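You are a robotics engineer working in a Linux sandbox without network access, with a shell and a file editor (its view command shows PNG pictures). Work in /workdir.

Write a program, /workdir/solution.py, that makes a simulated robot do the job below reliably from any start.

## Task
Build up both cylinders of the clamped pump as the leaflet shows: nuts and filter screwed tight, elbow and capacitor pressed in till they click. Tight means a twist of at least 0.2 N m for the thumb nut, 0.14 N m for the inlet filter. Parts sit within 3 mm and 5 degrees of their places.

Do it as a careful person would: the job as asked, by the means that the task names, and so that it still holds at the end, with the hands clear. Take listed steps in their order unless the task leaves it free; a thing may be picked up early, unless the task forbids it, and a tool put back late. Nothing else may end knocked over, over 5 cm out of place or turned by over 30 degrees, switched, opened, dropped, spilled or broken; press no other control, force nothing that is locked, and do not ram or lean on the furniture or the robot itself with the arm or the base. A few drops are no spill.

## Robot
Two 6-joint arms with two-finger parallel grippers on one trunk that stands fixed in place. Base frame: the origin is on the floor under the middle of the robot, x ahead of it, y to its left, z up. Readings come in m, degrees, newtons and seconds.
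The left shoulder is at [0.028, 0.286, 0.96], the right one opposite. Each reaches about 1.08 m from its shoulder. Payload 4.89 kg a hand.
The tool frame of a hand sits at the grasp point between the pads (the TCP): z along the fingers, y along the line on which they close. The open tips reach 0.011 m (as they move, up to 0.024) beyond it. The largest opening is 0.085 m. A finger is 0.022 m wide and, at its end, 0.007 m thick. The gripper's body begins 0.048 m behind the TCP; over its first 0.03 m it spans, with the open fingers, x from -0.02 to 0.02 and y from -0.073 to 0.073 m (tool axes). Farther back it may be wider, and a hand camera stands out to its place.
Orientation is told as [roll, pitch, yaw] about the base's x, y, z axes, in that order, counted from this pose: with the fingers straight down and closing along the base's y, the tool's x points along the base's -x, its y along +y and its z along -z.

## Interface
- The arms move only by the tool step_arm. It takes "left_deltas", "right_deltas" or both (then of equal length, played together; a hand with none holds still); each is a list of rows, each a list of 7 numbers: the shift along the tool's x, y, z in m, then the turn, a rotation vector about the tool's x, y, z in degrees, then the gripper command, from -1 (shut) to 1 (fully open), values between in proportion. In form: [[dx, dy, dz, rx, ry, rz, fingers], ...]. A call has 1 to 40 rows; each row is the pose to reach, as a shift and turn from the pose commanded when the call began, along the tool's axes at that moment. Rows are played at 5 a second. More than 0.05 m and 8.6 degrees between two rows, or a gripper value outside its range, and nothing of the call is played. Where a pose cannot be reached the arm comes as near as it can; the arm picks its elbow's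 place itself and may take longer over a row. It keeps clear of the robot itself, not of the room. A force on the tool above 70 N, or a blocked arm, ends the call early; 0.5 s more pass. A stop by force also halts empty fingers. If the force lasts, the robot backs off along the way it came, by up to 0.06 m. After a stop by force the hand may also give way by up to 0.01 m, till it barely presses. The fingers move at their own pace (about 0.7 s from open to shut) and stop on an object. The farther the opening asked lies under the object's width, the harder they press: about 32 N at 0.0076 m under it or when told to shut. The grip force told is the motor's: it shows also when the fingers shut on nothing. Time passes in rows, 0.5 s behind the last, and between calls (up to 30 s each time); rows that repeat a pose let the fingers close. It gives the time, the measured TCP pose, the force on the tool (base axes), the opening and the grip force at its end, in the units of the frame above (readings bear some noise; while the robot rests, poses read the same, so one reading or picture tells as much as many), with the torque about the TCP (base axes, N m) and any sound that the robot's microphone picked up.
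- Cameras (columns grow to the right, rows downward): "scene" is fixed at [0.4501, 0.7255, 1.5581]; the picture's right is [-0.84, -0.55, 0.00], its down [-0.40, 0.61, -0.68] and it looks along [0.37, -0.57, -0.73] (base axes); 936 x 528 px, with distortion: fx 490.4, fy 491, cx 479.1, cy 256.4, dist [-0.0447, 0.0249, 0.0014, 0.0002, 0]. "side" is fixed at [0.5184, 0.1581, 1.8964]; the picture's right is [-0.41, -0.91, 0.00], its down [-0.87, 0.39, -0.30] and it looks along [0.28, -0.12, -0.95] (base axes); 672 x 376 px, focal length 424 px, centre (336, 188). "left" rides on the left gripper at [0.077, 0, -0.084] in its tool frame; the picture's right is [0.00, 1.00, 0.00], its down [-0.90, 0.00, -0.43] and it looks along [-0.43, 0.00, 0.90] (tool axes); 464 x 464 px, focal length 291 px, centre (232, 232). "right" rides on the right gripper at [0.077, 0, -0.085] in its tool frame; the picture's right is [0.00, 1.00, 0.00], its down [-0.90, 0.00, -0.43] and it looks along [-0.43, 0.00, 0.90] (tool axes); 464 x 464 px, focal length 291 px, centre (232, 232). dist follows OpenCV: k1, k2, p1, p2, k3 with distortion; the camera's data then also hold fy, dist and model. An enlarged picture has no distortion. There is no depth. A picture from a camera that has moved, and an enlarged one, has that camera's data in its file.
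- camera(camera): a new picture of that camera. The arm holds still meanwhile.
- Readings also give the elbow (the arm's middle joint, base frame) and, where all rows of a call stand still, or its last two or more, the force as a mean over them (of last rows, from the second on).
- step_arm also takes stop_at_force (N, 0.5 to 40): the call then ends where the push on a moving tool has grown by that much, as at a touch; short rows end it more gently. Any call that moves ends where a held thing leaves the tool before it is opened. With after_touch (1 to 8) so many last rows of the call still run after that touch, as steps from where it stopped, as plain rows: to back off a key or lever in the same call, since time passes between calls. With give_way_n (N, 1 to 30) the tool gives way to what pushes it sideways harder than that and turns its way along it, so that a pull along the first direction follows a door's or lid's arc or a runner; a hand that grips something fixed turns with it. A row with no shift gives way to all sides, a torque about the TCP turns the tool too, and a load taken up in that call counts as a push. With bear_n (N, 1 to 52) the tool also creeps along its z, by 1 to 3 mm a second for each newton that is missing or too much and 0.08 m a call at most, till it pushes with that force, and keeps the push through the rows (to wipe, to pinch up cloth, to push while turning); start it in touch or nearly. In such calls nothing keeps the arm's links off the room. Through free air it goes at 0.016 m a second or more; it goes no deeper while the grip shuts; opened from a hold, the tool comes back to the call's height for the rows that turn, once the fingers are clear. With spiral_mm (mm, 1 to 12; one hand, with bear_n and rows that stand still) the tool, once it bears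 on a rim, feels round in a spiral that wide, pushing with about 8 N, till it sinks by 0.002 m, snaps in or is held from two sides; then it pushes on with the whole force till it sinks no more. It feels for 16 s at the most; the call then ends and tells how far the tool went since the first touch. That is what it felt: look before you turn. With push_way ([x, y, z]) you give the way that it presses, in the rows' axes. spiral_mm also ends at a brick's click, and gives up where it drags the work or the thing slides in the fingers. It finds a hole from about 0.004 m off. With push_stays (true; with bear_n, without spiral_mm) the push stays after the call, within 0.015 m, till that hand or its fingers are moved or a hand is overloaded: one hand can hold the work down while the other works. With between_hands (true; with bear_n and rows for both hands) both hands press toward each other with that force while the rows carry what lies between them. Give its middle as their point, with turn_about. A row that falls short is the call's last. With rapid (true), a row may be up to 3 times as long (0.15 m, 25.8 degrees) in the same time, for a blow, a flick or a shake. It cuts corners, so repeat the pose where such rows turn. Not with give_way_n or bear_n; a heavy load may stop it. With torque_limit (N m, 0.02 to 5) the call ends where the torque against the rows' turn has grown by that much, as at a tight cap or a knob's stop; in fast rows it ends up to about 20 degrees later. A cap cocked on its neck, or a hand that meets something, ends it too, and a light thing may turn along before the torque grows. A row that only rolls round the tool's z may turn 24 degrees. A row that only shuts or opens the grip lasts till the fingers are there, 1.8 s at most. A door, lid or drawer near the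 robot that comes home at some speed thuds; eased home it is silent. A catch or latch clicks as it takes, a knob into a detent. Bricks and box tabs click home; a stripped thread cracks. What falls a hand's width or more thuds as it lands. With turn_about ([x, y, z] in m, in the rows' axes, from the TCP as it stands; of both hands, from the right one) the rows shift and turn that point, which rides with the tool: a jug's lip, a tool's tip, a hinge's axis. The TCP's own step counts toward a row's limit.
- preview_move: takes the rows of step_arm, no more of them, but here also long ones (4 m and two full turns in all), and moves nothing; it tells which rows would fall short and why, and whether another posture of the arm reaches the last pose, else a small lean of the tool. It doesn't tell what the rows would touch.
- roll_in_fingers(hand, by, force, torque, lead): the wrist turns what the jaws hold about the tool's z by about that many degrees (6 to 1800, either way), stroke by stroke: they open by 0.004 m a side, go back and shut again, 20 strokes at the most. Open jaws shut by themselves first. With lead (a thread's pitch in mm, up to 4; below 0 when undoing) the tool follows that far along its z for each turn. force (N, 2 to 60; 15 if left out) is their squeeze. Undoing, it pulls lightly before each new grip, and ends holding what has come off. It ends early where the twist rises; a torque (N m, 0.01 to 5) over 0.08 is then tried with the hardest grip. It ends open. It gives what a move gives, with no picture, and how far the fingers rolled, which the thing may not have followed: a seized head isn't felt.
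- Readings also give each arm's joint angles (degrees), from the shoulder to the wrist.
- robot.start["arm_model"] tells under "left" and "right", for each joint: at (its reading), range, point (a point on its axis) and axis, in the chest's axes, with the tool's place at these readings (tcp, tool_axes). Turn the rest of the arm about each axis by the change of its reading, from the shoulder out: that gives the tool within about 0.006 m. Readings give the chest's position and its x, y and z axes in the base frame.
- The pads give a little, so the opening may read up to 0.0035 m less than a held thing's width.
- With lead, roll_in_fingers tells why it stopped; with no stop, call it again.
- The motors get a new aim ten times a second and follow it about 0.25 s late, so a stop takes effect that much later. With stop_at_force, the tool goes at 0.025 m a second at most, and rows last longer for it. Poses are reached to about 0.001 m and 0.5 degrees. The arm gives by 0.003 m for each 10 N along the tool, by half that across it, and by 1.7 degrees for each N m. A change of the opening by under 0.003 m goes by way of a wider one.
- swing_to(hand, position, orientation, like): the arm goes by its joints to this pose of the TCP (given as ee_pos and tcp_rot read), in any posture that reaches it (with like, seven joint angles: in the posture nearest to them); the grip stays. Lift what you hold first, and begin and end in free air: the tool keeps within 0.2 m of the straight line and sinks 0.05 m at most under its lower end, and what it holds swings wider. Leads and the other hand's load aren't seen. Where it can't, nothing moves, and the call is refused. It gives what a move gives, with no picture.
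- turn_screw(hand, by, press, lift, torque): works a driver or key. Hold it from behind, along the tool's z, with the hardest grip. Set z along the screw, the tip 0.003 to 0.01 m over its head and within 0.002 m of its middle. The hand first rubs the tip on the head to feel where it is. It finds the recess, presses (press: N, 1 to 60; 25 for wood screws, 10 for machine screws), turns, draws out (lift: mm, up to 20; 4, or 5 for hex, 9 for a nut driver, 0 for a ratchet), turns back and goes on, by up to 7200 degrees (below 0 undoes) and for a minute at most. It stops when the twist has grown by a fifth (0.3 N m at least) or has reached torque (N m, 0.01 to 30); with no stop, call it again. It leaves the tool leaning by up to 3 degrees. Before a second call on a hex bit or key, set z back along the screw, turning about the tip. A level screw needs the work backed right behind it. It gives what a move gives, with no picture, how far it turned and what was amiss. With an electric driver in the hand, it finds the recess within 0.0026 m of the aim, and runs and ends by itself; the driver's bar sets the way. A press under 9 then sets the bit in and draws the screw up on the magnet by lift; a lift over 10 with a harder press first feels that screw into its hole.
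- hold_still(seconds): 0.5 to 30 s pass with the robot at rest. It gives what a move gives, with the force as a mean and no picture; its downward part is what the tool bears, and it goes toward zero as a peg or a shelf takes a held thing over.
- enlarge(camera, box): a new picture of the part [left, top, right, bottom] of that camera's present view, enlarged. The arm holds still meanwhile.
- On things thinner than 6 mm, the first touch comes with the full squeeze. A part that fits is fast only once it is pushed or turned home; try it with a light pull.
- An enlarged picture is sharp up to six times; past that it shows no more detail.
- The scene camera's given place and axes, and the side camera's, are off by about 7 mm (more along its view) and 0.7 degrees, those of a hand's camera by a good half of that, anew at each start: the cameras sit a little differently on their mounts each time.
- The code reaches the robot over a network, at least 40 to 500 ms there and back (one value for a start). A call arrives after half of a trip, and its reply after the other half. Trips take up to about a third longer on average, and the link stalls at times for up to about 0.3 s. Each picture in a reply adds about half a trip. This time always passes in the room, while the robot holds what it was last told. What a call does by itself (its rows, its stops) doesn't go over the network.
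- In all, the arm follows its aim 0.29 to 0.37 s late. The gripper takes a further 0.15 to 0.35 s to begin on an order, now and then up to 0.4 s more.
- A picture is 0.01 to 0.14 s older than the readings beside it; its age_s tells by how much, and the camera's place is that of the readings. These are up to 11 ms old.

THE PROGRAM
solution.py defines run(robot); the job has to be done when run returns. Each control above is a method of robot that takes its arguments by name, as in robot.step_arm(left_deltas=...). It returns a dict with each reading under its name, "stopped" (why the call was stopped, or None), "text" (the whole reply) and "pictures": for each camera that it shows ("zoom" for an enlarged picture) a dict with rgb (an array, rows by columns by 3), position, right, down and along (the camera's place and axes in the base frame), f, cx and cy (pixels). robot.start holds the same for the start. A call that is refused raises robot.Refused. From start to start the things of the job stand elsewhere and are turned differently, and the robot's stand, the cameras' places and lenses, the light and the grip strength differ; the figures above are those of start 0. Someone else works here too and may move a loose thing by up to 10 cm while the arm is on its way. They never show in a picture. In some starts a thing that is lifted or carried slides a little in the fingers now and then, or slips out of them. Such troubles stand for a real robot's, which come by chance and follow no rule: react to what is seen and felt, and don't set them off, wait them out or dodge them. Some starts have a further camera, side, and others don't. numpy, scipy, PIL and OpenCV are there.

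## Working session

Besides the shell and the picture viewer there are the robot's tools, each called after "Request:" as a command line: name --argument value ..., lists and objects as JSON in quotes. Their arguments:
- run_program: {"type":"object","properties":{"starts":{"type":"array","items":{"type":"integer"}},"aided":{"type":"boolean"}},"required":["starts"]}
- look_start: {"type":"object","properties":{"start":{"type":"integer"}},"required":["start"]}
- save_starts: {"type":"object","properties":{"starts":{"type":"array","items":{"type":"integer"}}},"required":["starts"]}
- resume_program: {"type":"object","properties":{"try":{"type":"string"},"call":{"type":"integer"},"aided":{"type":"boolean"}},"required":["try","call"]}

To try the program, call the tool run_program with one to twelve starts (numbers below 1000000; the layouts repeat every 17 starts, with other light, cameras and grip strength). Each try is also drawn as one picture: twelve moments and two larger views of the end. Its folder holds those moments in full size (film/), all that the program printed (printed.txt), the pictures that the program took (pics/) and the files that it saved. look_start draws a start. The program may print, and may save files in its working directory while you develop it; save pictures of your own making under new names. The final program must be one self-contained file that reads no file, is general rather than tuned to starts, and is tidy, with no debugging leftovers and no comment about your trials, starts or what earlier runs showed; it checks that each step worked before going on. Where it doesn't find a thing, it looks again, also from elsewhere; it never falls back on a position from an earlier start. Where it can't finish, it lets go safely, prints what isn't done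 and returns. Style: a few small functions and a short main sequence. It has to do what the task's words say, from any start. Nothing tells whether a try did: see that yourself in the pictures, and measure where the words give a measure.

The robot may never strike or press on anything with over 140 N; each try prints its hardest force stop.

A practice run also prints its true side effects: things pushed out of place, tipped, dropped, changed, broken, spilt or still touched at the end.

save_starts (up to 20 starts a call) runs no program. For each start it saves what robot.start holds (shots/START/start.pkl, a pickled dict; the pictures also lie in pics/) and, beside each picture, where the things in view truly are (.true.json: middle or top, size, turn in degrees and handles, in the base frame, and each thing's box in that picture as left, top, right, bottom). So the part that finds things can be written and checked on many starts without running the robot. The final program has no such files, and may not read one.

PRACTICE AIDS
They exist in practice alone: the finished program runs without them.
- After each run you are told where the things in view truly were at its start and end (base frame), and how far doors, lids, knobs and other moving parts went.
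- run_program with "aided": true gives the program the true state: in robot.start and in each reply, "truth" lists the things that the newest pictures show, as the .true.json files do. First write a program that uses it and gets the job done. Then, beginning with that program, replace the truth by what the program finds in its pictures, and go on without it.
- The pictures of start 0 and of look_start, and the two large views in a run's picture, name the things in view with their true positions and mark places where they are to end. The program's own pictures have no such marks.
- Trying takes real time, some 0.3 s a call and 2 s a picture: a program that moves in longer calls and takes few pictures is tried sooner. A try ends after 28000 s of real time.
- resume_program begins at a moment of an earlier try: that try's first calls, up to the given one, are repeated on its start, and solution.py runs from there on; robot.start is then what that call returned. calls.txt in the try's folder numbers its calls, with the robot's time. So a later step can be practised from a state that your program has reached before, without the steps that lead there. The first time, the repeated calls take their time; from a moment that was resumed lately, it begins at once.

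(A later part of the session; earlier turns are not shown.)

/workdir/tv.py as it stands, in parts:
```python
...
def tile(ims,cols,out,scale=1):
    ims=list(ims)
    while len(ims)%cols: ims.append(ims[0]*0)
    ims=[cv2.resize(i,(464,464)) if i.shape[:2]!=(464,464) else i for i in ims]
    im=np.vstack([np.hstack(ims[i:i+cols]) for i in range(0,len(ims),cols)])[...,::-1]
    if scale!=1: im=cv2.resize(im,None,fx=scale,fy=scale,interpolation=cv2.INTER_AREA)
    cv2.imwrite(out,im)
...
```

```bash
cd /workdir && cat tv.py t3.py t10.py vw.py nt.sh lg.py; cat tmp/x_drop.py; ls runs; ls runs/018* | head -40
```

```text
import numpy as np, cv2, pickle, sys, time, importlib.util
def load_src(*names):
    g={}
    exec(''.join(open('/workdir/src/'+n).read() for n in names), g); return g
def draw(g, view, items, scale=1):
    im=cv2.resize(view.rgb,None,fx=scale,fy=scale,interpolation=cv2.INTER_CUBIC)
    for label,edges,frame in items:
        for e in edges:
            pts,_=g['outline'](view,e,frame)
            for u in (view.pixels(pts)+0.5)*scale-0.5: cv2.circle(im,(int(u[0]*16),int(u[1]*16)),14,(255,0,255),-1,cv2.LINE_AA,4)
        u=view.pixels(frame[:3,3])*scale
        if label: cv2.putText(im,label,(int(np.clip(u[0]-60,0,im.shape[1]-200)),int(np.clip(u[1]-20,12,im.shape[0]-5))),0,0.45,(255,255,0),1,cv2.LINE_AA)
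    return im
def tile(ims,cols,out,scale=1):
    ims=list(ims)
    while len(ims)%cols: ims.append(ims[0]*0)
    ims=[cv2.resize(i,(464,464)) if i.shape[:2]!=(464,464) else i for i in ims]
    im=np.vstack([np.hstack(ims[i:i+cols]) for i in range(0,len(ims),cols)])[...,::-1]
    if scale!=1: im=cv2.resize(im,None,fx=scale,fy=scale,interpolation=cv2.INTER_AREA)
    cv2.imwrite(out,im)
def load_views(g, run, tag=''):
    import glob
    out=[]
    for f in sorted(glob.glob(f'/workdir/runs/{run}/views/*{tag}*.pkl')):
        d=pickle.load(open(f,'rb'))
        rgb=cv2.imdecode(d['png'],1)
        v=g['View'](dict(rgb=rgb,f=d['f'],cx=d['middle'][0]+0.5,cy=d['middle'][1]+0.5),d['camera'])
        v.info=d; v.file=f
        out.append(v)
    return out
RUNS={0:'008_start0',1:'008_start1',2:'008_start2',3:'008_start3',5:'008_start5',4:'009_start4',**{k:f'009_start{k}' for k in (6,7,8,9,10)},**{k:f'010_start{k}' for k in range(11,17)}}
from tv import *
import json, glob, sys, os
os.environ['OMP_NUM_THREADS']='1'
cv2.setNumThreads(1)
g=load_src('a_head.py','b_shapes.py','c_vision.py')
globals().update({k:v for k,v in g.items() if not k.startswith('__')})
ONLY=sys.argv[1:] if __name__=='__main__' else []
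def one(s):
    vs=load_views(g,RUNS[s],'survey'); out=[]; T={}
    for k,v in enumerate(vs):
        c=v.info['centre']
        for name,kind in KINDS.items():
            if ONLY and name not in ONLY: continue
            t=time.time()
            for mark,fr in sightings(v,EDGES[name],c+UP*kind.perch*MM,0.24,kind.turns,kind.count+2):
                out.append((name,k,mark,fr))
            T[name]=T.get(name,0)+time.time()-t
    return s,out,T
if __name__=='__main__':
    from multiprocessing import Pool
    R={}
    with Pool(2) as p:
        for s,out,T in p.imap(one,range(17)):
            R[s]=out
            if s<2: print({k:round(v,1) for k,v in T.items()})
    if ONLY:
        old=pickle.load(open('tmp/det.pkl','rb')); R={s:R[s]+[o for o in old[s] if o[0] not in ONLY] for s in R}
    pickle.dump(R,open('tmp/det.pkl','wb'))
    for name,kind in KINDS.items():
        line=[]
        if ONLY and name not in ONLY: continue
        for s in R:
            c=sorted([o for o in R[s] if o[0]==name],key=lambda o:-o[2]); kept=[]
            for o in c:
                if all(apart(o[3],q[3])>0.02 for q in kept): kept.append(o)
            line.append('%d/%d'%(100*kept[kind.count-1][2],100*kept[kind.count][2]))
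        print(name,' '.join(line))
from t9 import *
def patch(s,b):
    if s==10: b.parts.append(Part('pipe',pose((1.093,-0.345,0.72))@spun(157+90),1))
    if s==14: b.parts.append(Part('pipe',pose((1.097,-0.396,0.72))@spun(-121+90),1))
def seq(s):
    b=make(s); out=[]; t=time.time()
    patch(s,b)
    def do(pl,tag=''):
        room=Room(b,pl.part); b.busy=[pl.arm]
        ga=room.gaps(pl.arm,pl.hold,[pl.start@pl.hold.tool]); gb=room.gaps(pl.arm,pl.hold,[pl.end@pl.hold.tool])
        lean=np.linalg.norm(lean_and_spin(pl.start@pl.hold.tool)[0])
        if pl.cost>2.5 or lean>25 or not pl.seat: out.append('%s%s%s %s c%.1f t%d w%d (%d,%d|%d,%d)'%(tag,pl.part.name,'*' if not pl.seat else '',pl.arm.name[0],pl.cost,round(lean),pl.hold.width*1e3,*[min(99,1000*x) for x in ga+gb]))
        pl.part.frame=pl.end; pl.part.fitted=bool(pl.seat)
    for part,seat in walled_in(b): do(to_bench(b,part,seat),'EARLY ')
    for seat in LEAFLET:
        for _ in range(3):
            try: pl=choose(b,seat)
            except Trouble as e: out.append('!!'+str(e)); break
            do(pl)
            if pl.seat: break
    return s,out,time.time()-t
if __name__=='__main__':
    from multiprocessing import Pool
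    with Pool(2) as p:
        for s,o,t in p.imap(seq,[int(a) for a in sys.argv[1:]] or range(17)): print(s,'%ds'%t,'; '.join(o),flush=True)
from tv import *
# usage: vw.py run regex cols [scale]
import re
g=load_src('a_head.py','b_shapes.py','c_vision.py')
ims=[]
for run in sys.argv[1].split(','):
  for v in load_views(g,run):
    nm=v.file.split('/')[-1][:-4]
    if not re.search(sys.argv[2],nm): continue
    it=[('',g['EDGES'][v.info['name']],fr) for m,fr in v.info.get('found',[])] if len(sys.argv)<6 else []
    im=draw(g,v,it)
    cv2.putText(im,run[-7:]+' '+nm+''.join(' %.2f'%m for m,_ in v.info.get('found',[])),(3,14),0,0.5,(255,255,0),1,cv2.LINE_AA)
    ims.append(im)
tile(ims,int(sys.argv[3]),'/workdir/tmp/v.png',float(sys.argv[4]) if len(sys.argv)>4 else 1)
#!/bin/bash
# compact notes of a run: nt.sh RUN [tail]
grep "^#" runs/$1/log.txt | grep -v "^# view" | sed 's/np.float64//g; s/, / /g; s/^# //' | cut -c1-170 | tail -n ${2:-1000}
import sys,re
# usage: lg.py run [from-pattern] [n] : compact log
L=open(f'/workdir/runs/{sys.argv[1]}/log.txt').read().split('\n')
pat=sys.argv[2] if len(sys.argv)>2 else 'PLAN'; n=int(sys.argv[3]) if len(sys.argv)>3 else 60
skip=int(sys.argv[4]) if len(sys.argv)>4 else 0
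idx=[i for i,l in enumerate(L) if re.search(pat,l)][skip]
out=[]
for l in L[idx:]:
    if l.startswith('[') and 'enlarge' in l or l.startswith('# view'): continue
    l=re.sub(r" \| joint angles: \[[^\]]*\]| \| \w* ?joints allow a turn about the tool's z of: \[[^\]]*\]|ee_pos: |tcp_rot: |wrist_|finger_|grasp_|np.float64|'|_deltas|step_arm ","",l)
    l=re.sub(r"(\d\.\d{4})\d+",r"\1",l)
    if l.startswith('    '): out[-1]+=' => '+l.strip()
    else: out.append(l)
print('\n'.join(out[:n]))
def touch(bench, arm, point):
    arm.opening = 0
    tool = pose(point + UP * tip_reach(0)) @ spun(yaw_of(bench.pump)) @ DOWN
    bench.travel(arm, raised(tool, 0.06))
    arm.settle(raised(tool, 0.012), 2 * MM)
    out = []
    for stride, force in ((0.001, 3), (0.0005, 3), (0.002, 6)):
        arm.move(raised(tool, -0.01), stride=stride, stop_at_force=force)
        out.append((round((arm.now[2, 3] - tip_reach(0) - 0.72) * 1e3, 1), arm.force[2]))
        arm.move(raised(arm.aim, 0.006), stride=0.003)
    arm.go(raised(tool, 0.08))
    note("touch", arm.name, out)

def run(robot):
    robot = Logged(robot)
    rng = np.random.default_rng(int(abs(robot.start["left_ee_pos"][1]) * 1e4))
    bench = Bench(robot)
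    find_pump(bench)
    for arm in sorted(bench.arms, key=lambda arm: arm not in bench.busy):
        calibrate(bench, arm)
        note("pump", arm.name, arm.pump[:3, 3], yaw_of(arm.pump))
        touch(bench, arm, carry(arm.pump, (0, arm.side * CYLINDER, PISTON)))
    bench.pump = min(bench.arms, key=lambda arm: np.linalg.norm(arm.base - bench.pump[:3, 3])).pump
    survey(bench)
    snapshot(bench, 0)
    for arm in bench.arms:
        touch(bench, arm, next(free_spots(bench, bench.known()[0], arm)))
    for name in ["capacitor", "sleeve", "plate", "inlet head", "nut", "filter", "elbow", "keeper", "reed", "gasket", "pipe", "sleeve", "plate", "outlet head", "nut", "keeper"]:
        parts = [p for p in bench.loose(name) if not hasattr(p, "dropped")]
        if not parts:
            continue
        grips = sorted((g for p in parts for g in Room(bench, p).grips()[:1]), key=lambda g: g.cost)
        if not grips or grips[0].cost > 8:
            continue
        plan = grips[0]
        arm, part = plan.arm, plan.part
        part.dropped = True
        spot = next(free_spots(bench, part, arm))
        job = Job(bench, plan)
        try:
            job.pick()
            lean = rng.choice([0, 0, 50, -50, 75, -75])
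            height = 0.2
            tools = [pose(spot + UP * height) @ spun(yaw) @ pose(turn=(lean, 0, 0)) @ plan.hold.tool for yaw in range(0, 360, 20)]
            tools = [t for t in tools if arm.reaches(t) and (t[:3, 2] @ unit((spot - arm.base) * (1, 1, 0)) > 0.6 * np.hypot(*t[:2, 2]) or not lean)]
            if not tools:
                lean = 0
                tools = [t for t in [pose(spot + UP * height) @ spun(yaw) @ plan.hold.tool for yaw in range(0, 360, 20)] if arm.reaches(t)]
            tool = min(tools, key=lambda t: abs(arm.roll(t)))
            bench.travel(arm, tool)
            keep(job.look(arm.now @ job.held, 0.02), "held " + name, name=name, frame=arm.now @ job.held, found=[], tool=arm.now)
            arm.grip(WIDEST)
        except Trouble as trouble:
            note("TROUBLE", trouble)
            spot, lean = arm.now[:3, 3] * (1, 1, 0) + UP * bench.top, None
            arm.grip(WIDEST)
        part.frame = pose(spot)
        for k, (slant, spins) in enumerate(((0, (0, 50, -50)), (35, (40, 0, -40)))):
            view = bench.look_at(spot, 0.3, 0.125, spins=spins, least_slant=slant)
            keep(view, f"drop{k} {name}", name=name, spot=spot, lean=lean, truth=robot.truth, pump=bench.pump)
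        near = [t for t in (robot.truth.get("things", []) if isinstance(robot.truth, dict) else robot.truth) if name.split()[-1] in t["name"] and np.linalg.norm(np.array(t["centre"][:2]) - spot[:2]) < 0.2]
        note("DROP", name, "lean", lean, [(np.round((np.array(t["centre"]) - spot) * 1e3).tolist(), t["tilt"]) for t in near])
002_start0
003_start0
004_start0
005_start0
006_start0
007_start0
007_start20
008_start0
008_start1
008_start2
008_start3
008_start4
008_start5
009_start10
009_start4
009_start6
009_start7
009_start8
009_start9
010_start11
010_start12
010_start13
010_start14
010_start15
010_start16
011_start0
011_start8
012_start0
013_start0
013_start8
014_start0
015_start0
016_start0
017_start0
017_start1001
017_start1015
017_start5
017_start8
017_start9
018_start1
018_start2
018_start3
018_start4
018_start6
018_start7
runs/018_start1:
calls.txt
film
film.png
log.txt
pics
printed.txt
solution.py
views

runs/018_start2:
calls.txt
film
film.png
log.txt
pics
printed.txt
solution.py
views

runs/018_start3:
calls.txt
film
film.png
log.txt
pics
printed.txt
solution.py
state_00_70.pkl
views

runs/018_start4:
calls.txt
film
film.png
log.txt
pics
printed.txt
solution.py
state_00_69.pkl
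```

```bash
cd /workdir && export OMP_NUM_THREADS=1 && cp tmp/det.pkl tmp/det_old.pkl && sed -i 's/sightings(v,EDGES\[name\],c+UP\*kind.perch\*MM/sightings(v,EDGES[name],pose(c+UP*kind.perch*MM)/' t3.py && time python t3.py; cat t9.py; for r in 1 2 6; do tail -n 5 runs/018_start$r/printed.txt; done
```

```text
{'capacitor': 0.5, 'sleeve': 0.7, 'plate': 1.3, 'reed': 1.6, 'keeper': 1.4, 'gasket': 1.1, 'inlet head': 1.6, 'outlet head': 1.6, 'nut': 0.9, 'elbow': 2.8, 'filter': 0.6, 'pipe': 2.1}
{'capacitor': 0.5, 'sleeve': 0.7, 'plate': 1.2, 'reed': 1.5, 'keeper': 1.4, 'gasket': 1.1, 'inlet head': 1.6, 'outlet head': 1.6, 'nut': 0.9, 'elbow': 2.8, 'filter': 0.6, 'pipe': 2.2}
capacitor 86/38 97/45 90/42 100/42 100/48 96/40 100/47 92/37 100/48 100/44 92/37 100/46 100/43 100/47 100/48 98/43 100/46
sleeve 98/37 98/43 100/42 100/39 100/35 97/46 100/42 87/40 100/38 98/39 100/42 100/41 100/35 98/44 100/46 92/34 57/40
plate 100/40 100/40 100/38 88/39 100/37 100/42 100/33 98/37 100/38 93/34 98/40 98/40 95/33 100/40 98/41 100/43 100/43
reed 100/55 100/54 100/57 93/56 100/48 100/60 100/56 90/56 100/52 100/68 99/54 100/54 98/52 100/72 100/55 100/52 96/55
keeper 98/39 100/41 100/49 100/40 100/41 100/42 85/58 100/46 100/41 100/48 100/41 100/45 100/39 91/41 100/41 100/41 100/37
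gasket 100/30 100/34 100/31 100/31 100/30 100/29 100/28 100/29 100/29 100/25 100/26 100/27 100/34 100/29 100/31 100/35 100/33
inlet head 100/36 100/37 100/35 100/37 100/36 100/33 100/27 100/35 94/36 100/35 97/35 97/36 98/28 100/35 100/34 100/36 100/33
outlet head 100/21 100/28 97/17 98/32 97/19 92/19 81/25 90/29 100/27 90/37 98/20 94/27 89/21 99/24 92/37 100/21 80/22
nut 100/46 100/56 100/45 100/57 100/46 100/45 100/48 100/48 100/45 100/45 100/51 100/46 100/46 100/46 100/43 100/45 100/46
elbow 100/47 96/49 98/39 74/39 98/36 100/39 100/41 68/38 100/39 94/40 100/37 95/63 94/32 78/35 100/36 74/39 81/38
filter 95/53 89/53 96/59 100/60 100/56 97/52 97/63 95/62 97/64 100/55 100/57 100/58 100/47 98/55 100/58 83/54 96/57
pipe 38/37 90/58 91/46 90/44 47/39 88/41 90/43 87/33 89/42 93/50 47/38 89/40 87/39 94/49 49/38 92/54 92/65
from tv import *
import os
g=load_src('a_head.py','b_shapes.py','c_vision.py','d_arm.py','e_bench.py','f_survey.py','g_plan.py')
g['note']=g['keep']=lambda *a,**k:None
globals().update({k:v for k,v in g.items() if not k.startswith('__')})
cv2.setNumThreads(1)
class R: pass
def make(s):
    r=R(); r.start=pickle.load(open(f'shots/{s}/start.pkl','rb'))
    b=Bench(r); vs=load_views(g,RUNS[s],'survey'); b.pump=vs[0].info['pump']
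    f=f'tmp/parts{s}.pkl'
    if os.path.exists(f): b.parts=[Part(*p) for p in pickle.load(open(f,'rb'))]
    else:
        for v in vs: note_parts(b,v,v.info['centre'],0.23)
        pickle.dump([(p.name,p.frame,p.grade) for p in b.parts],open(f,'wb'))
    chart(b,vs)
    return b
def picture(b):
    im=np.zeros((850//2,1400//2,3),np.uint8)
    def put(P,col):
        L=carry(np.linalg.inv(b.pump),P); o=np.argsort(L[:,2]); L=L[o]
        for p in L:
            c=col if col is not None else (80+int(min(p[2],0.27)*600),80,80)
            cv2.circle(im,(int((0.7-p[1])*500),int((0.5-p[0])*500)),1,c,-1)
    put(b.bare,(0,90,0)); put(b.scenery,None)
    for p in b.known(): put(part_solid(p),(255,255,0))
    return im
def one(s):
    b=make(s)
    weak=[(p.name,round(p.grade,2)) for p in b.known() if p.grade<0.8]
    extra=[(p.name,round(p.grade,2)) for p in b.parts if p not in b.known() and p.grade>0.6]
    return s,len(b.known()),weak,extra,picture(b)
if __name__=='__main__':
    from multiprocessing import Pool
    ims=[]
    with Pool(2) as p:
        for s,n,w,e,im in p.imap(one,range(17)): print(s,n,w,'extra',e,flush=True); ims.append(im)
    tile(ims[:9],3,'tmp/maps.png',0.9)
    arm.go(*ways, goal)
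    ~~~~~~^^^^^^^^^^^^^
  File "solution.py", line 534, in go
    raise Trouble(f"the {self.name} arm did not arrive ({stopped})")
<run_path>.Trouble: the right arm did not arrive (None)
    arm.go(*ways, goal)
    ~~~~~~^^^^^^^^^^^^^
  File "solution.py", line 534, in go
    raise Trouble(f"the {self.name} arm did not arrive ({stopped})")
<run_path>.Trouble: the left arm did not arrive (None)
    arm.go(*ways, goal)
    ~~~~~~^^^^^^^^^^^^^
  File "solution.py", line 534, in go
    raise Trouble(f"the {self.name} arm did not arrive ({stopped})")
<run_path>.Trouble: the right arm did not arrive (None)
real	3m19.524s
user	6m9.410s
sys	0m6.163s
```

```bash
cd /workdir && export OMP_NUM_THREADS=1 && for r in 3 4 7; do grep -E "^# (DROP|TROUBLE|touch|pump)" runs/018_start$r/log.txt | cut -c1-160; echo; done; python vw.py 018_start3,018_start4 'drop0' 7 0.55 x
```

```text
# pump left [0.79, -0.05, 0.72] 0.0621
# touch left [(np.float64(151.2), np.float64(1.1)), (np.float64(151.3), np.float64(0.7)), (np.float64(151.2), np.float64(0.0))]
# pump right [0.79, -0.05, 0.7202] -0.0936
# touch right [(np.float64(151.0), np.float64(0.9)), (np.float64(151.2), np.float64(0.1)), (np.float64(151.3), np.float64(0.5))]
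# touch left [(np.float64(0.1), np.float64(-0.3)), (np.float64(0.2), np.float64(0.1)), (np.float64(0.2), np.float64(1.2))]
# touch right [(np.float64(0.3), np.float64(0.0)), (np.float64(0.2), np.float64(0.6)), (np.float64(0.2), np.float64(0.7))]
# DROP capacitor lean -50 []
# DROP sleeve lean 75 [([9.0, -0.0, 17.0], 0)]
# DROP plate lean 50 [([58.0, 32.0, 10.0], 0)]
# TROUBLE the inlet head could not be lifted
# DROP inlet head lean None [([7.0, -12.0, 13.0], 0)]
# DROP nut lean 0 [([-1.0, -1.0, 6.0], 0)]
# DROP filter lean 50 []
# DROP elbow lean 50 []
# DROP keeper lean -75 [([15.0, -7.0, 3.0], 0)]
# DROP reed lean -50 [([66.0, -38.0, 1.0], 180), ([-123.0, 17.0, 3.0], 0)]
# DROP gasket lean 50 [([41.0, 22.0, 15.0], 17)]
# DROP pipe lean -75 [([-45.0, 56.0, 14.0], 125)]
# DROP sleeve lean 75 [([49.0, -13.0, 25.0], 90)]
# DROP plate lean 50 [([82.0, 9.0, 10.0], 0)]
# DROP outlet head lean 50 [([121.0, -38.0, 22.0], 0), ([-4.0, 114.0, 43.0], 90)]
# DROP nut lean 50 [([-123.0, 143.0, 6.0], 0)]
# DROP keeper lean -50 [([41.0, 36.0, 3.0], 0)]

# pump left [0.7899, -0.0504, 0.7206] -0.0671
# touch left [(np.float64(151.3), np.float64(0.1)), (np.float64(151.1), np.float64(-0.2)), (np.float64(151.2), np.float64(0.6))]
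# pump right [0.7901, -0.0504, 0.7202] 0.1467
# touch right [(np.float64(151.3), np.float64(0.4)), (np.float64(151.3), np.float64(0.5)), (np.float64(151.2), np.float64(1.2))]
# touch left [(np.float64(0.2), np.float64(0.1)), (np.float64(0.3), np.float64(0.4)), (np.float64(0.4), np.float64(0.5))]
# touch right [(np.float64(0.3), np.float64(0.8)), (np.float64(-0.0), np.float64(0.4)), (np.float64(0.1), np.float64(0.6))]
# DROP capacitor lean -50 []
# DROP sleeve lean 75 [([50.0, 25.0, 25.0], 90), ([94.0, -16.0, 17.0], 0)]
# TROUBLE the right arm did not arrive (stopped in row 11 (right hand): the held thing left the tool; the commanded pose is now the measured one)
# DROP plate lean None []
# DROP inlet head lean 0 [([1.0, 1.0, 13.0], 0)]
# DROP nut lean -75 [([5.0, -6.0, 6.0], 0)]
# DROP filter lean 0 []
# DROP elbow lean 0 []
# DROP keeper lean 0 [([1.0, 2.0, 3.0], 0)]
# DROP reed lean -50 [([85.0, 26.0, 1.0], 0), ([-109.0, -116.0, 3.0], 0)]
# DROP gasket lean 0 [([-39.0, 116.0, 10.0], 162)]
# DROP pipe lean -75 [([-21.0, 57.0, 7.0], 94)]
# DROP sleeve lean 0 [([-85.0, 66.0, 25.0], 90), ([-1.0, -1.0, 17.0], 0)]
# DROP plate lean 50 [([55.0, -63.0, 10.0], 0)]
# DROP outlet head lean 75 []
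# DROP nut lean 50 [([-167.0, -41.0, 6.0], 180)]
# TROUBLE the left arm did not arrive (stopped in row 3 (left hand): the held thing left the tool; the commanded pose is now the measured one)
# DROP keeper lean None [([42.0, -79.0, 15.0], 0)]

# pump left [0.7902, 0.1497, 0.7202] -0.0015
# touch left [(np.float64(151.1), np.float64(0.6)), (np.float64(151.1), np.float64(1.2)), (np.float64(151.3), np.float64(0.2))]
# pump right [0.7899, 0.1497, 0.721] 0.0291
# touch right [(np.float64(151.4), np.float64(0.7)), (np.float64(151.2), np.float64(0.0)), (np.float64(151.2), np.float64(0.2))]
# touch left [(np.float64(0.1), np.float64(-0.5)), (np.float64(0.1), np.float64(0.6)), (np.float64(0.2), np.float64(1.0))]
# touch right [(np.float64(0.4), np.float64(0.3)), (np.float64(0.3), np.float64(0.1)), (np.float64(0.1), np.float64(0.3))]
# DROP capacitor lean 0 []
# DROP sleeve lean -75 [([13.0, 3.0, 17.0], 0)]
# DROP plate lean -50 [([-4.0, -39.0, 10.0], 0)]
# DROP inlet head lean 50 [([140.0, 83.0, 22.0], 0), ([90.0, -106.0, 24.0], 171)]
# DROP nut lean 0 [([-1.0, -1.0, 6.0], 0)]
# DROP filter lean -75 []
# TROUBLE the fingers closed to 0.000 m on the elbow
# DROP elbow lean None []
# DROP keeper lean 75 [([18.0, 3.0, 3.0], 0)]
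# DROP reed lean -75 [([69.0, -43.0, 1.0], 180)]
# DROP gasket lean 0 [([-4.0, 40.0, 1.0], 180)]
# DROP pipe lean 50 [([32.0, 34.0, 7.0], 94)]
# DROP sleeve lean 0 [([-0.0, -1.0, 17.0], 0)]
# DROP plate lean 50 [([32.0, 19.0, 10.0], 0)]
# DROP outlet head lean -75 [([42.0, 15.0, 13.0], 0)]
# DROP nut lean -50 []
# DROP keeper lean -75 [([13.0, 15.0, 3.0], 0)]
```

View /workdir/tmp/v.png

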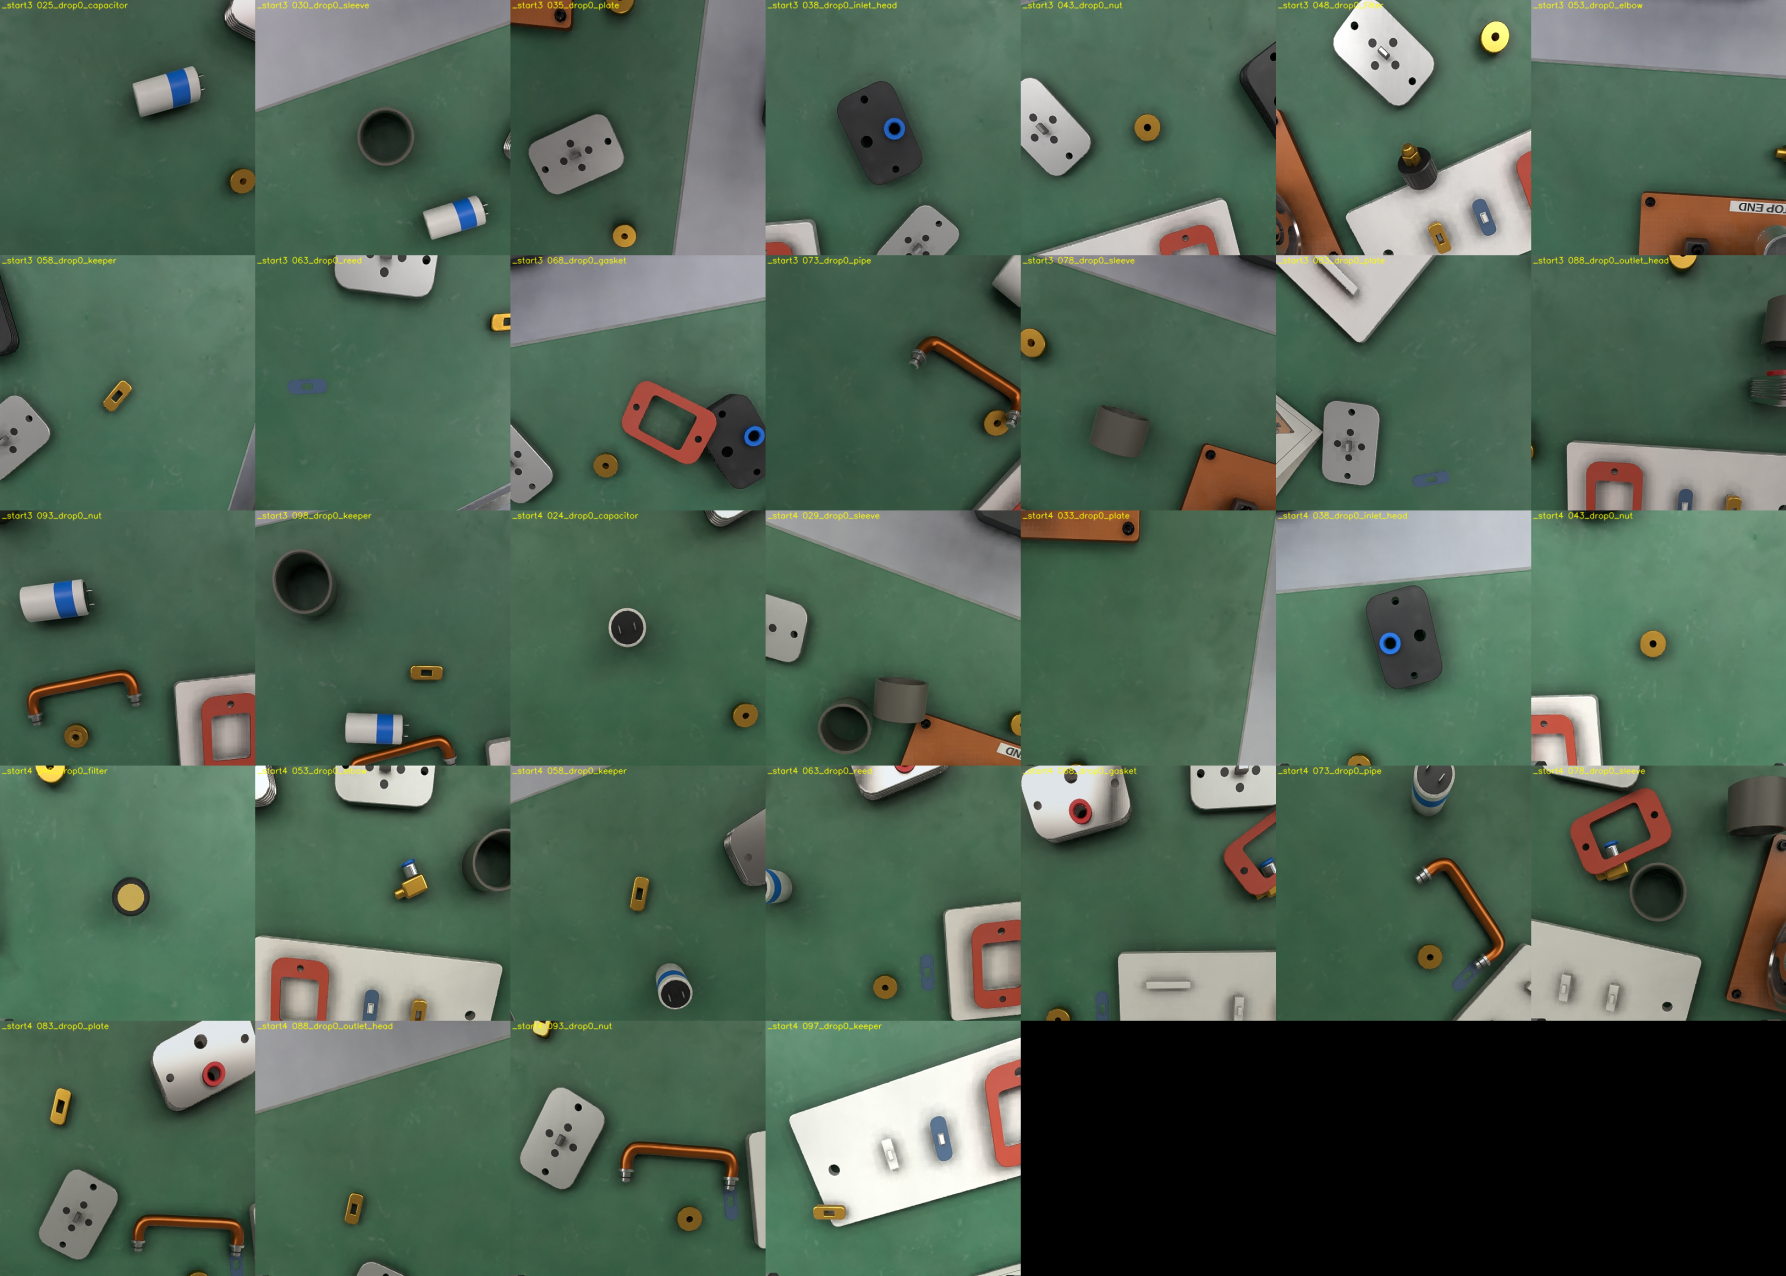

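```bash
cd /workdir && python lg.py 018_start7 'find elbow' 14 | cut -c1-330
```

```text
# find elbow ((0.67), [1.0, 0.2, 0.0], (-0.2)) ((0.23), [-40.4, -4.1, -0.0], (-179.4))
[211] {left: 7 rows, last [-0.0017, 0.0009, 0.0686, -0.05, 0.0001, 0.2399, -0.4353]} => clock: 486.5 | [0.6318, 0.0773, 0.7826] | [-0.1, 0.0, 6.1] | force: [1.3, 0.0, 0.2] | torque: [0.02, 0.01, 0.0] | gap: 0.0239 | force: 0.1
[212] {left: 1 rows, last [0.0011, -0.0006, -0.0015, 0.0, 0.0, 0.0, -0.4353]} => clock: 487.5 | [0.6298, 0.0763, 0.7838] | [-0.2, -0.1, 6.1] | force: [0.1, -0.4, 0.2] | torque: [0.01, 0.02, 0.0] | gap: 0.0239 | force: 0.0
[213] {left: 7 rows, last [-0.001, 0.0001, 0.0207, 0.0, 0.0, 0.0, -0.4353], stop_at_force: 5} => clock: 489.7 | [0.6318, 0.0774, 0.7655] | [-0.2, 0.0, 6.1] | force: [-0.7, -0.2, 0.5] | torque: [0.01, -0.01, -0.01] | gap: 0.0239 | force: 0.0
[214] {left: 1 rows, last [-0.0, 0.0, -0.0, 0.0, -0.0, -0.0, -0.4353]} => clock: 490.8 | [0.6318, 0.0774, 0.7655] | [-0.2, 0.0, 6.1] | force: [0.3, 0.4, 0.6] | mean force: [0.04, 0.12, 0.1] | torque: [0.01, 0.02, 0.01] | gap: 0.0239 | force: 0.0
[215] {left: 1 rows, last [0.0011, -0.0007, 0.0024, 0.0, 0.0, 0.0, -0.4353]} => clock: 491.8 | [0.6306, 0.0754, 0.7623] | [-0.2, -0.1, 6.1] | force: [0.1, -0.8, -0.1] | torque: [0.06, -0.01, -0.01] | gap: 0.0239 | force: 0.0
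[216] {left: 1 rows, last [-0.0003, 0.0011, -0.0008, 0.0, 0.0, 0.0, -0.4353]} => clock: 492.8 | [0.6307, 0.0769, 0.7634] | [-0.2, 0.0, 6.1] | force: [0.6, 0.4, 0.3] | torque: [-0.03, 0.03, 0.04] | gap: 0.0239 | force: 0.0
[217] {left: 1 rows, last [0.0, -0.0, -0.0, 0.0, -0.0, -0.0, -1.0]} => clock: 494.2 | [0.6309, 0.0767, 0.7634] | [0.2, 0.1, 5.7] | force: [-0.2, -0.9, -0.3] | mean force: [0.2, 0.06, 0.15] | torque: [0.03, -0.05, -0.02] | gap: 0.0 | force: 23.7
# TROUBLE the fingers closed to 0.000 m on the elbow
[218] {left: 1 rows, last [0.0, -0.0, -0.0, 0.0, -0.0, -0.0, 1.0]} => clock: 496.2 | [0.6309, 0.0767, 0.7634] | [0.2, 0.1, 5.7] | force: [-0.7, -0.5, 0.3] | mean force: [0.13, -0.05, -0.04] | torque: [-0.01, -0.01, 0.03] | gap: 0.0853 | force: 0.1
[219] {left: 15 rows, last [-0.0487, -0.0341, -0.1639, -3.7605, 9.8602, 36.7609, 1.0]} => clock: 500.0 | [0.682, 0.0472, 0.9253] | [0.5, 10.4, -31.1] | force: [-0.1, -0.4, -0.5] | torque: [-0.01, 0.03, -0.02] | gap: 0.0853 | force: 0.1
[221] {left: 16 rows, last [0.1365, 0.0359, 0.0364, 18.1004, -33.4299, -34.4644, 1.0]} => clock: 504.3 | [0.5797, 0.1505, 0.9158] | [-21.3, -17.0, 8.3] | force: [-0.3, 0.1, 0.8] | torque: [-0.01, 0.03, 0.01] | gap: 0.0853 | force: 0.0
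# DROP elbow lean None []
[223] {left: 16 rows, last [-0.3024, 0.2357, 0.0752, -19.1652, 19.1763, 9.2242, -0.4824]} => clock: 509.9 | [0.8804, 0.3894, 0.8598] | [0.0, 0.1, -4.3] | force: [-0.9, -0.4, -0.2] | torque: [0.02, -0.04, 0.0] | gap: 0.0216 | force: 0.0
```

```bash
cd /workdir && export OMP_NUM_THREADS=1 && python vw.py 018_start7 'elbow' 4 1 x; grep -n "elbow" runs/018_start7/log.txt | cut -c1-200 | head
```

```text
446:# find elbow (np.float64(0.67), [1.0, 0.2, 0.0], np.float64(-0.2)) (np.float64(0.23), [-40.4, -4.1, -0.0], np.float64(-179.4))
447:# view 51 spot elbow
462:# TROUBLE the fingers closed to 0.000 m on the elbow
468:# view 52 drop0 elbow
472:# view 53 drop1 elbow
473:# DROP elbow lean None []
```

View /workdir/tmp/v.png

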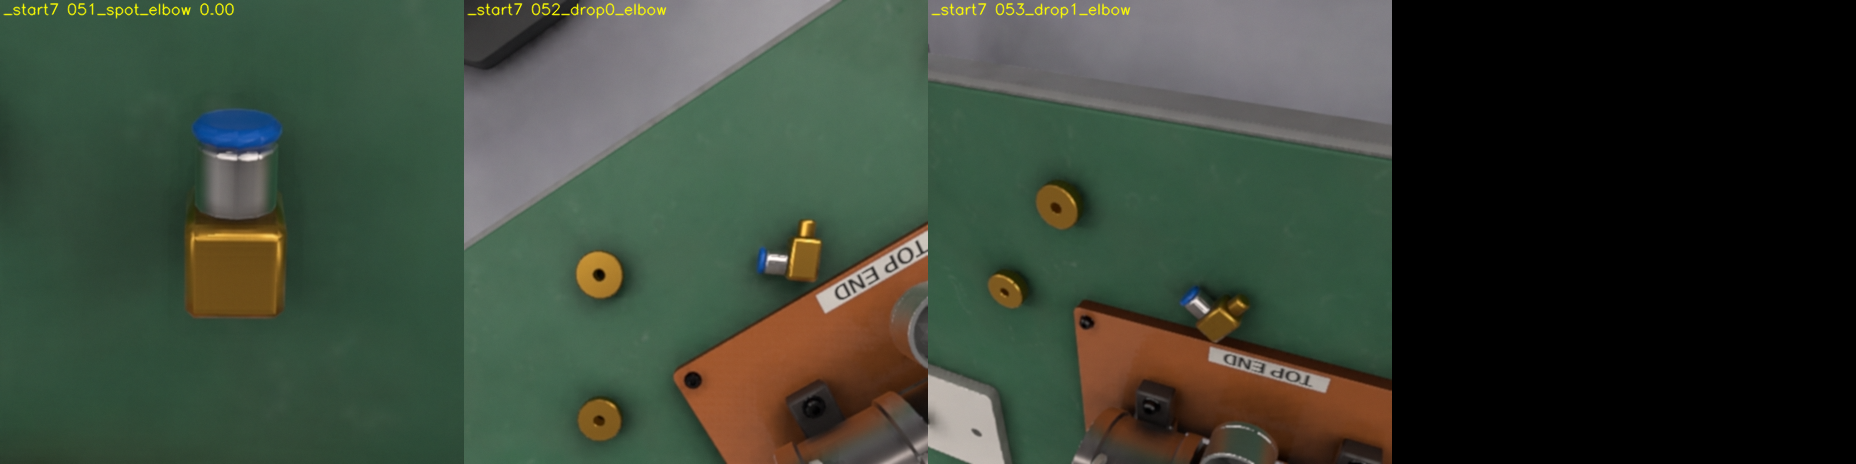

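```bash
cd /workdir && cat > solution.py <<'E'
def run(robot):
    robot.camera(camera="left")
    robot.camera(camera="scene")
E
sed -n '205,220p' runs/018_start7/calls.txt | cut -c1-200; tail -n 20 runs/018_start7/printed.txt | cut -c1-300
```

```text
205 472.8 s step_arm
206 473.0 s enlarge
207 477.1 s step_arm
208 477.3 s enlarge
209 483.7 s step_arm
210 483.9 s enlarge
211 486.5 s step_arm
212 487.5 s step_arm
213 489.7 s step_arm
214 490.8 s step_arm
215 491.8 s step_arm
216 492.8 s step_arm
217 494.2 s step_arm
218 496.2 s step_arm
219 500.0 s step_arm
220 500.2 s enlarge
```

Request:
resume_program --try "018_start7" --call 212

```text
start 7: the program ran to its end; ended at 484 s after 2 calls; force stops 0; side effects: none; picture: runs/019_start7/film.png
truly, at the start (base frame, m): short sleeve middle [0.901, 0.154, 0.737], turned -66.0 degrees; ported valve plate middle [0.673, 0.558, 0.73], turned -176.0 degrees; valve reed middle [0.887, 0.439, 0.742], turned -94.0 degrees; reed keeper middle [0.883, 0.392, 0.744], turned -94.0 degrees; head gasket middle [0.892, 0.511, 0.742], turned -94.0 degrees; inlet head middle [0.725, 0.346, 0.733], turned 97.0 degrees; short sleeve middle [0.605, -0.064, 0.737], turned 70.0 degrees; ported valve plate middle [0.723, -0.137, 0.73], turned 29.0 degrees; valve reed middle [0.858, -0.192, 0.742], turned -93.0 degrees; reed keeper middle [0.861, -0.144, 0.744], turned -93.0 degrees; head gasket middle [0.854, -0.264, 0.742], turned -93.0 degrees; outlet head middle [0.667, -0.268, 0.733], turned -170.0 degrees; cross pipe middle [0.963, 0.043, 0.74], turned -156.0 degrees; thumb nut middle [0.617, 0.237, 0.726], turned 95.0 degrees; thumb nut middle [0.619, 0.386, 0.726], turned 27.0 degrees; thumb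 nut middle [0.624, 0.021, 0.726], turned -23.0 degrees
truly, at the end (base frame, m): short sleeve middle [0.901, 0.154, 0.737], turned -66.0 degrees; ported valve plate middle [0.673, 0.558, 0.73], turned -176.0 degrees; valve reed middle [0.887, 0.439, 0.742], turned -94.0 degrees; reed keeper middle [0.883, 0.392, 0.744], turned -94.0 degrees; head gasket middle [0.892, 0.511, 0.742], turned -94.0 degrees; inlet head middle [0.79, 0.4, 0.74], turned -111.0 degrees; short sleeve middle [0.605, -0.064, 0.737], turned 70.0 degrees; ported valve plate middle [0.719, -0.139, 0.73], turned 29.0 degrees; valve reed middle [0.858, -0.192, 0.742], turned -93.0 degrees; reed keeper middle [0.861, -0.144, 0.744], turned -93.0 degrees; head gasket middle [0.854, -0.264, 0.742], turned -93.0 degrees; outlet head middle [0.667, -0.268, 0.733], turned -170.0 degrees; cross pipe middle [0.963, 0.043, 0.74], turned -156.0 degrees; thumb nut middle [0.617, 0.237, 0.726], turned 95.0 degrees; thumb nut middle [0.787, 0.654, 0.726], turned 6.0 degrees; thumb nut middle [0.624, 0.021, 0.726], turned -23.0 degrees
```

```bash
cd /workdir && ls runs/019_start7/pics; cat runs/019_start7/calls.txt | tail -n 4
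```

```text
255_left.json
255_left.png
256_scene.json
256_scene.png
211 481.9 s step_arm
212 482.9 s step_arm
213 483.1 s camera
214 483.4 s camera
```

View /workdir/runs/019_start7/pics/255_left.png

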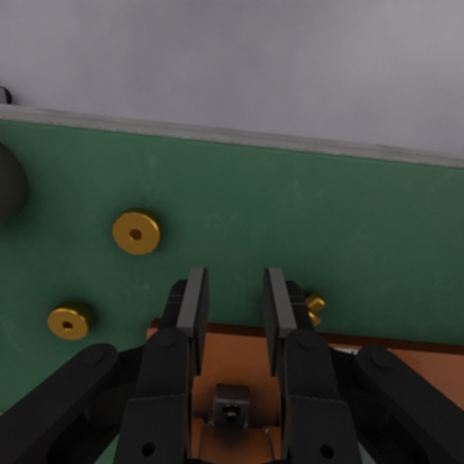

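```bash
cd /workdir && cat > solution.py <<'E'
def run(robot):
    robot.camera(camera="left")
    for k in range(7):
        r = robot.step_arm(left_deltas=[[-0.0017/7, 0.0009/7, 0.0686/7, 0, 0, 0, -0.4353]])
        print(r["left_ee_pos"], r["left_wrist_force"], [l for l in r["text"].split("\n") if "heard" in l])
        robot.camera(camera="left")
E
```

```text
(no output)
```

Request:
resume_program --try "018_start7" --call 210

```text
start 7: the program ran to its end; ended at 489 s after 15 calls; force stops 0; side effects: none; picture: runs/020_start7/film.png
truly, at the start (base frame, m): short sleeve middle [0.901, 0.154, 0.737], turned -66.0 degrees; ported valve plate middle [0.673, 0.558, 0.73], turned -176.0 degrees; valve reed middle [0.887, 0.439, 0.742], turned -94.0 degrees; reed keeper middle [0.883, 0.392, 0.744], turned -94.0 degrees; head gasket middle [0.892, 0.511, 0.742], turned -94.0 degrees; inlet head middle [0.725, 0.346, 0.733], turned 97.0 degrees; short sleeve middle [0.605, -0.064, 0.737], turned 70.0 degrees; ported valve plate middle [0.723, -0.137, 0.73], turned 29.0 degrees; valve reed middle [0.858, -0.192, 0.742], turned -93.0 degrees; reed keeper middle [0.861, -0.144, 0.744], turned -93.0 degrees; head gasket middle [0.854, -0.264, 0.742], turned -93.0 degrees; outlet head middle [0.667, -0.268, 0.733], turned -170.0 degrees; cross pipe middle [0.963, 0.043, 0.74], turned -156.0 degrees; thumb nut middle [0.617, 0.237, 0.726], turned 95.0 degrees; thumb nut middle [0.619, 0.386, 0.726], turned 27.0 degrees; thumb nut middle [0.624, 0.021, 0.726], turned -23.0 degrees
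truly, at the end (base frame, m): short sleeve middle [0.901, 0.154, 0.737], turned -66.0 degrees; ported valve plate middle [0.673, 0.558, 0.73], turned -176.0 degrees; valve reed middle [0.887, 0.439, 0.742], turned -94.0 degrees; reed keeper middle [0.883, 0.392, 0.744], turned -94.0 degrees; head gasket middle [0.892, 0.511, 0.742], turned -94.0 degrees; inlet head middle [0.79, 0.4, 0.74], turned -111.0 degrees; short sleeve middle [0.605, -0.064, 0.737], turned 70.0 degrees; ported valve plate middle [0.719, -0.139, 0.73], turned 29.0 degrees; valve reed middle [0.858, -0.192, 0.742], turned -93.0 degrees; reed keeper middle [0.861, -0.144, 0.744], turned -93.0 degrees; head gasket middle [0.854, -0.264, 0.742], turned -93.0 degrees; outlet head middle [0.667, -0.268, 0.733], turned -170.0 degrees; cross pipe middle [0.963, 0.043, 0.74], turned -156.0 degrees; thumb nut middle [0.617, 0.237, 0.726], turned 95.0 degrees; thumb nut middle [0.787, 0.654, 0.726], turned 6.0 degrees; thumb nut middle [0.624, 0.021, 0.726], turned -23.0 degrees
[0.6251, 0.0748, 0.8461] [-0.1, 0.6, -0.3] []
[0.6252, 0.0747, 0.8363] [-0.1, -0.9, 0.0] []
[0.6262, 0.0745, 0.8264] [0.3, 0.5, 0.4] []
[0.6261, 0.0745, 0.8167] [-0.2, -0.3, 0.2] []
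[0.6262, 0.0745, 0.8063] [0.5, -1.2, -0.3] []
[0.6259, 0.0752, 0.7968] [-0.1, -0.3, 0.3] []
[0.6256, 0.0754, 0.787] [0.4, 0.9, 0.3] []
```

```bash
cd /workdir && python -c "
from tv import *
import glob
tile([cv2.imread(f)[...,::-1] for f in sorted(glob.glob('runs/020_start7/pics/*left.png'))],4,'tmp/v.png')"
```

```text
(no output)
```

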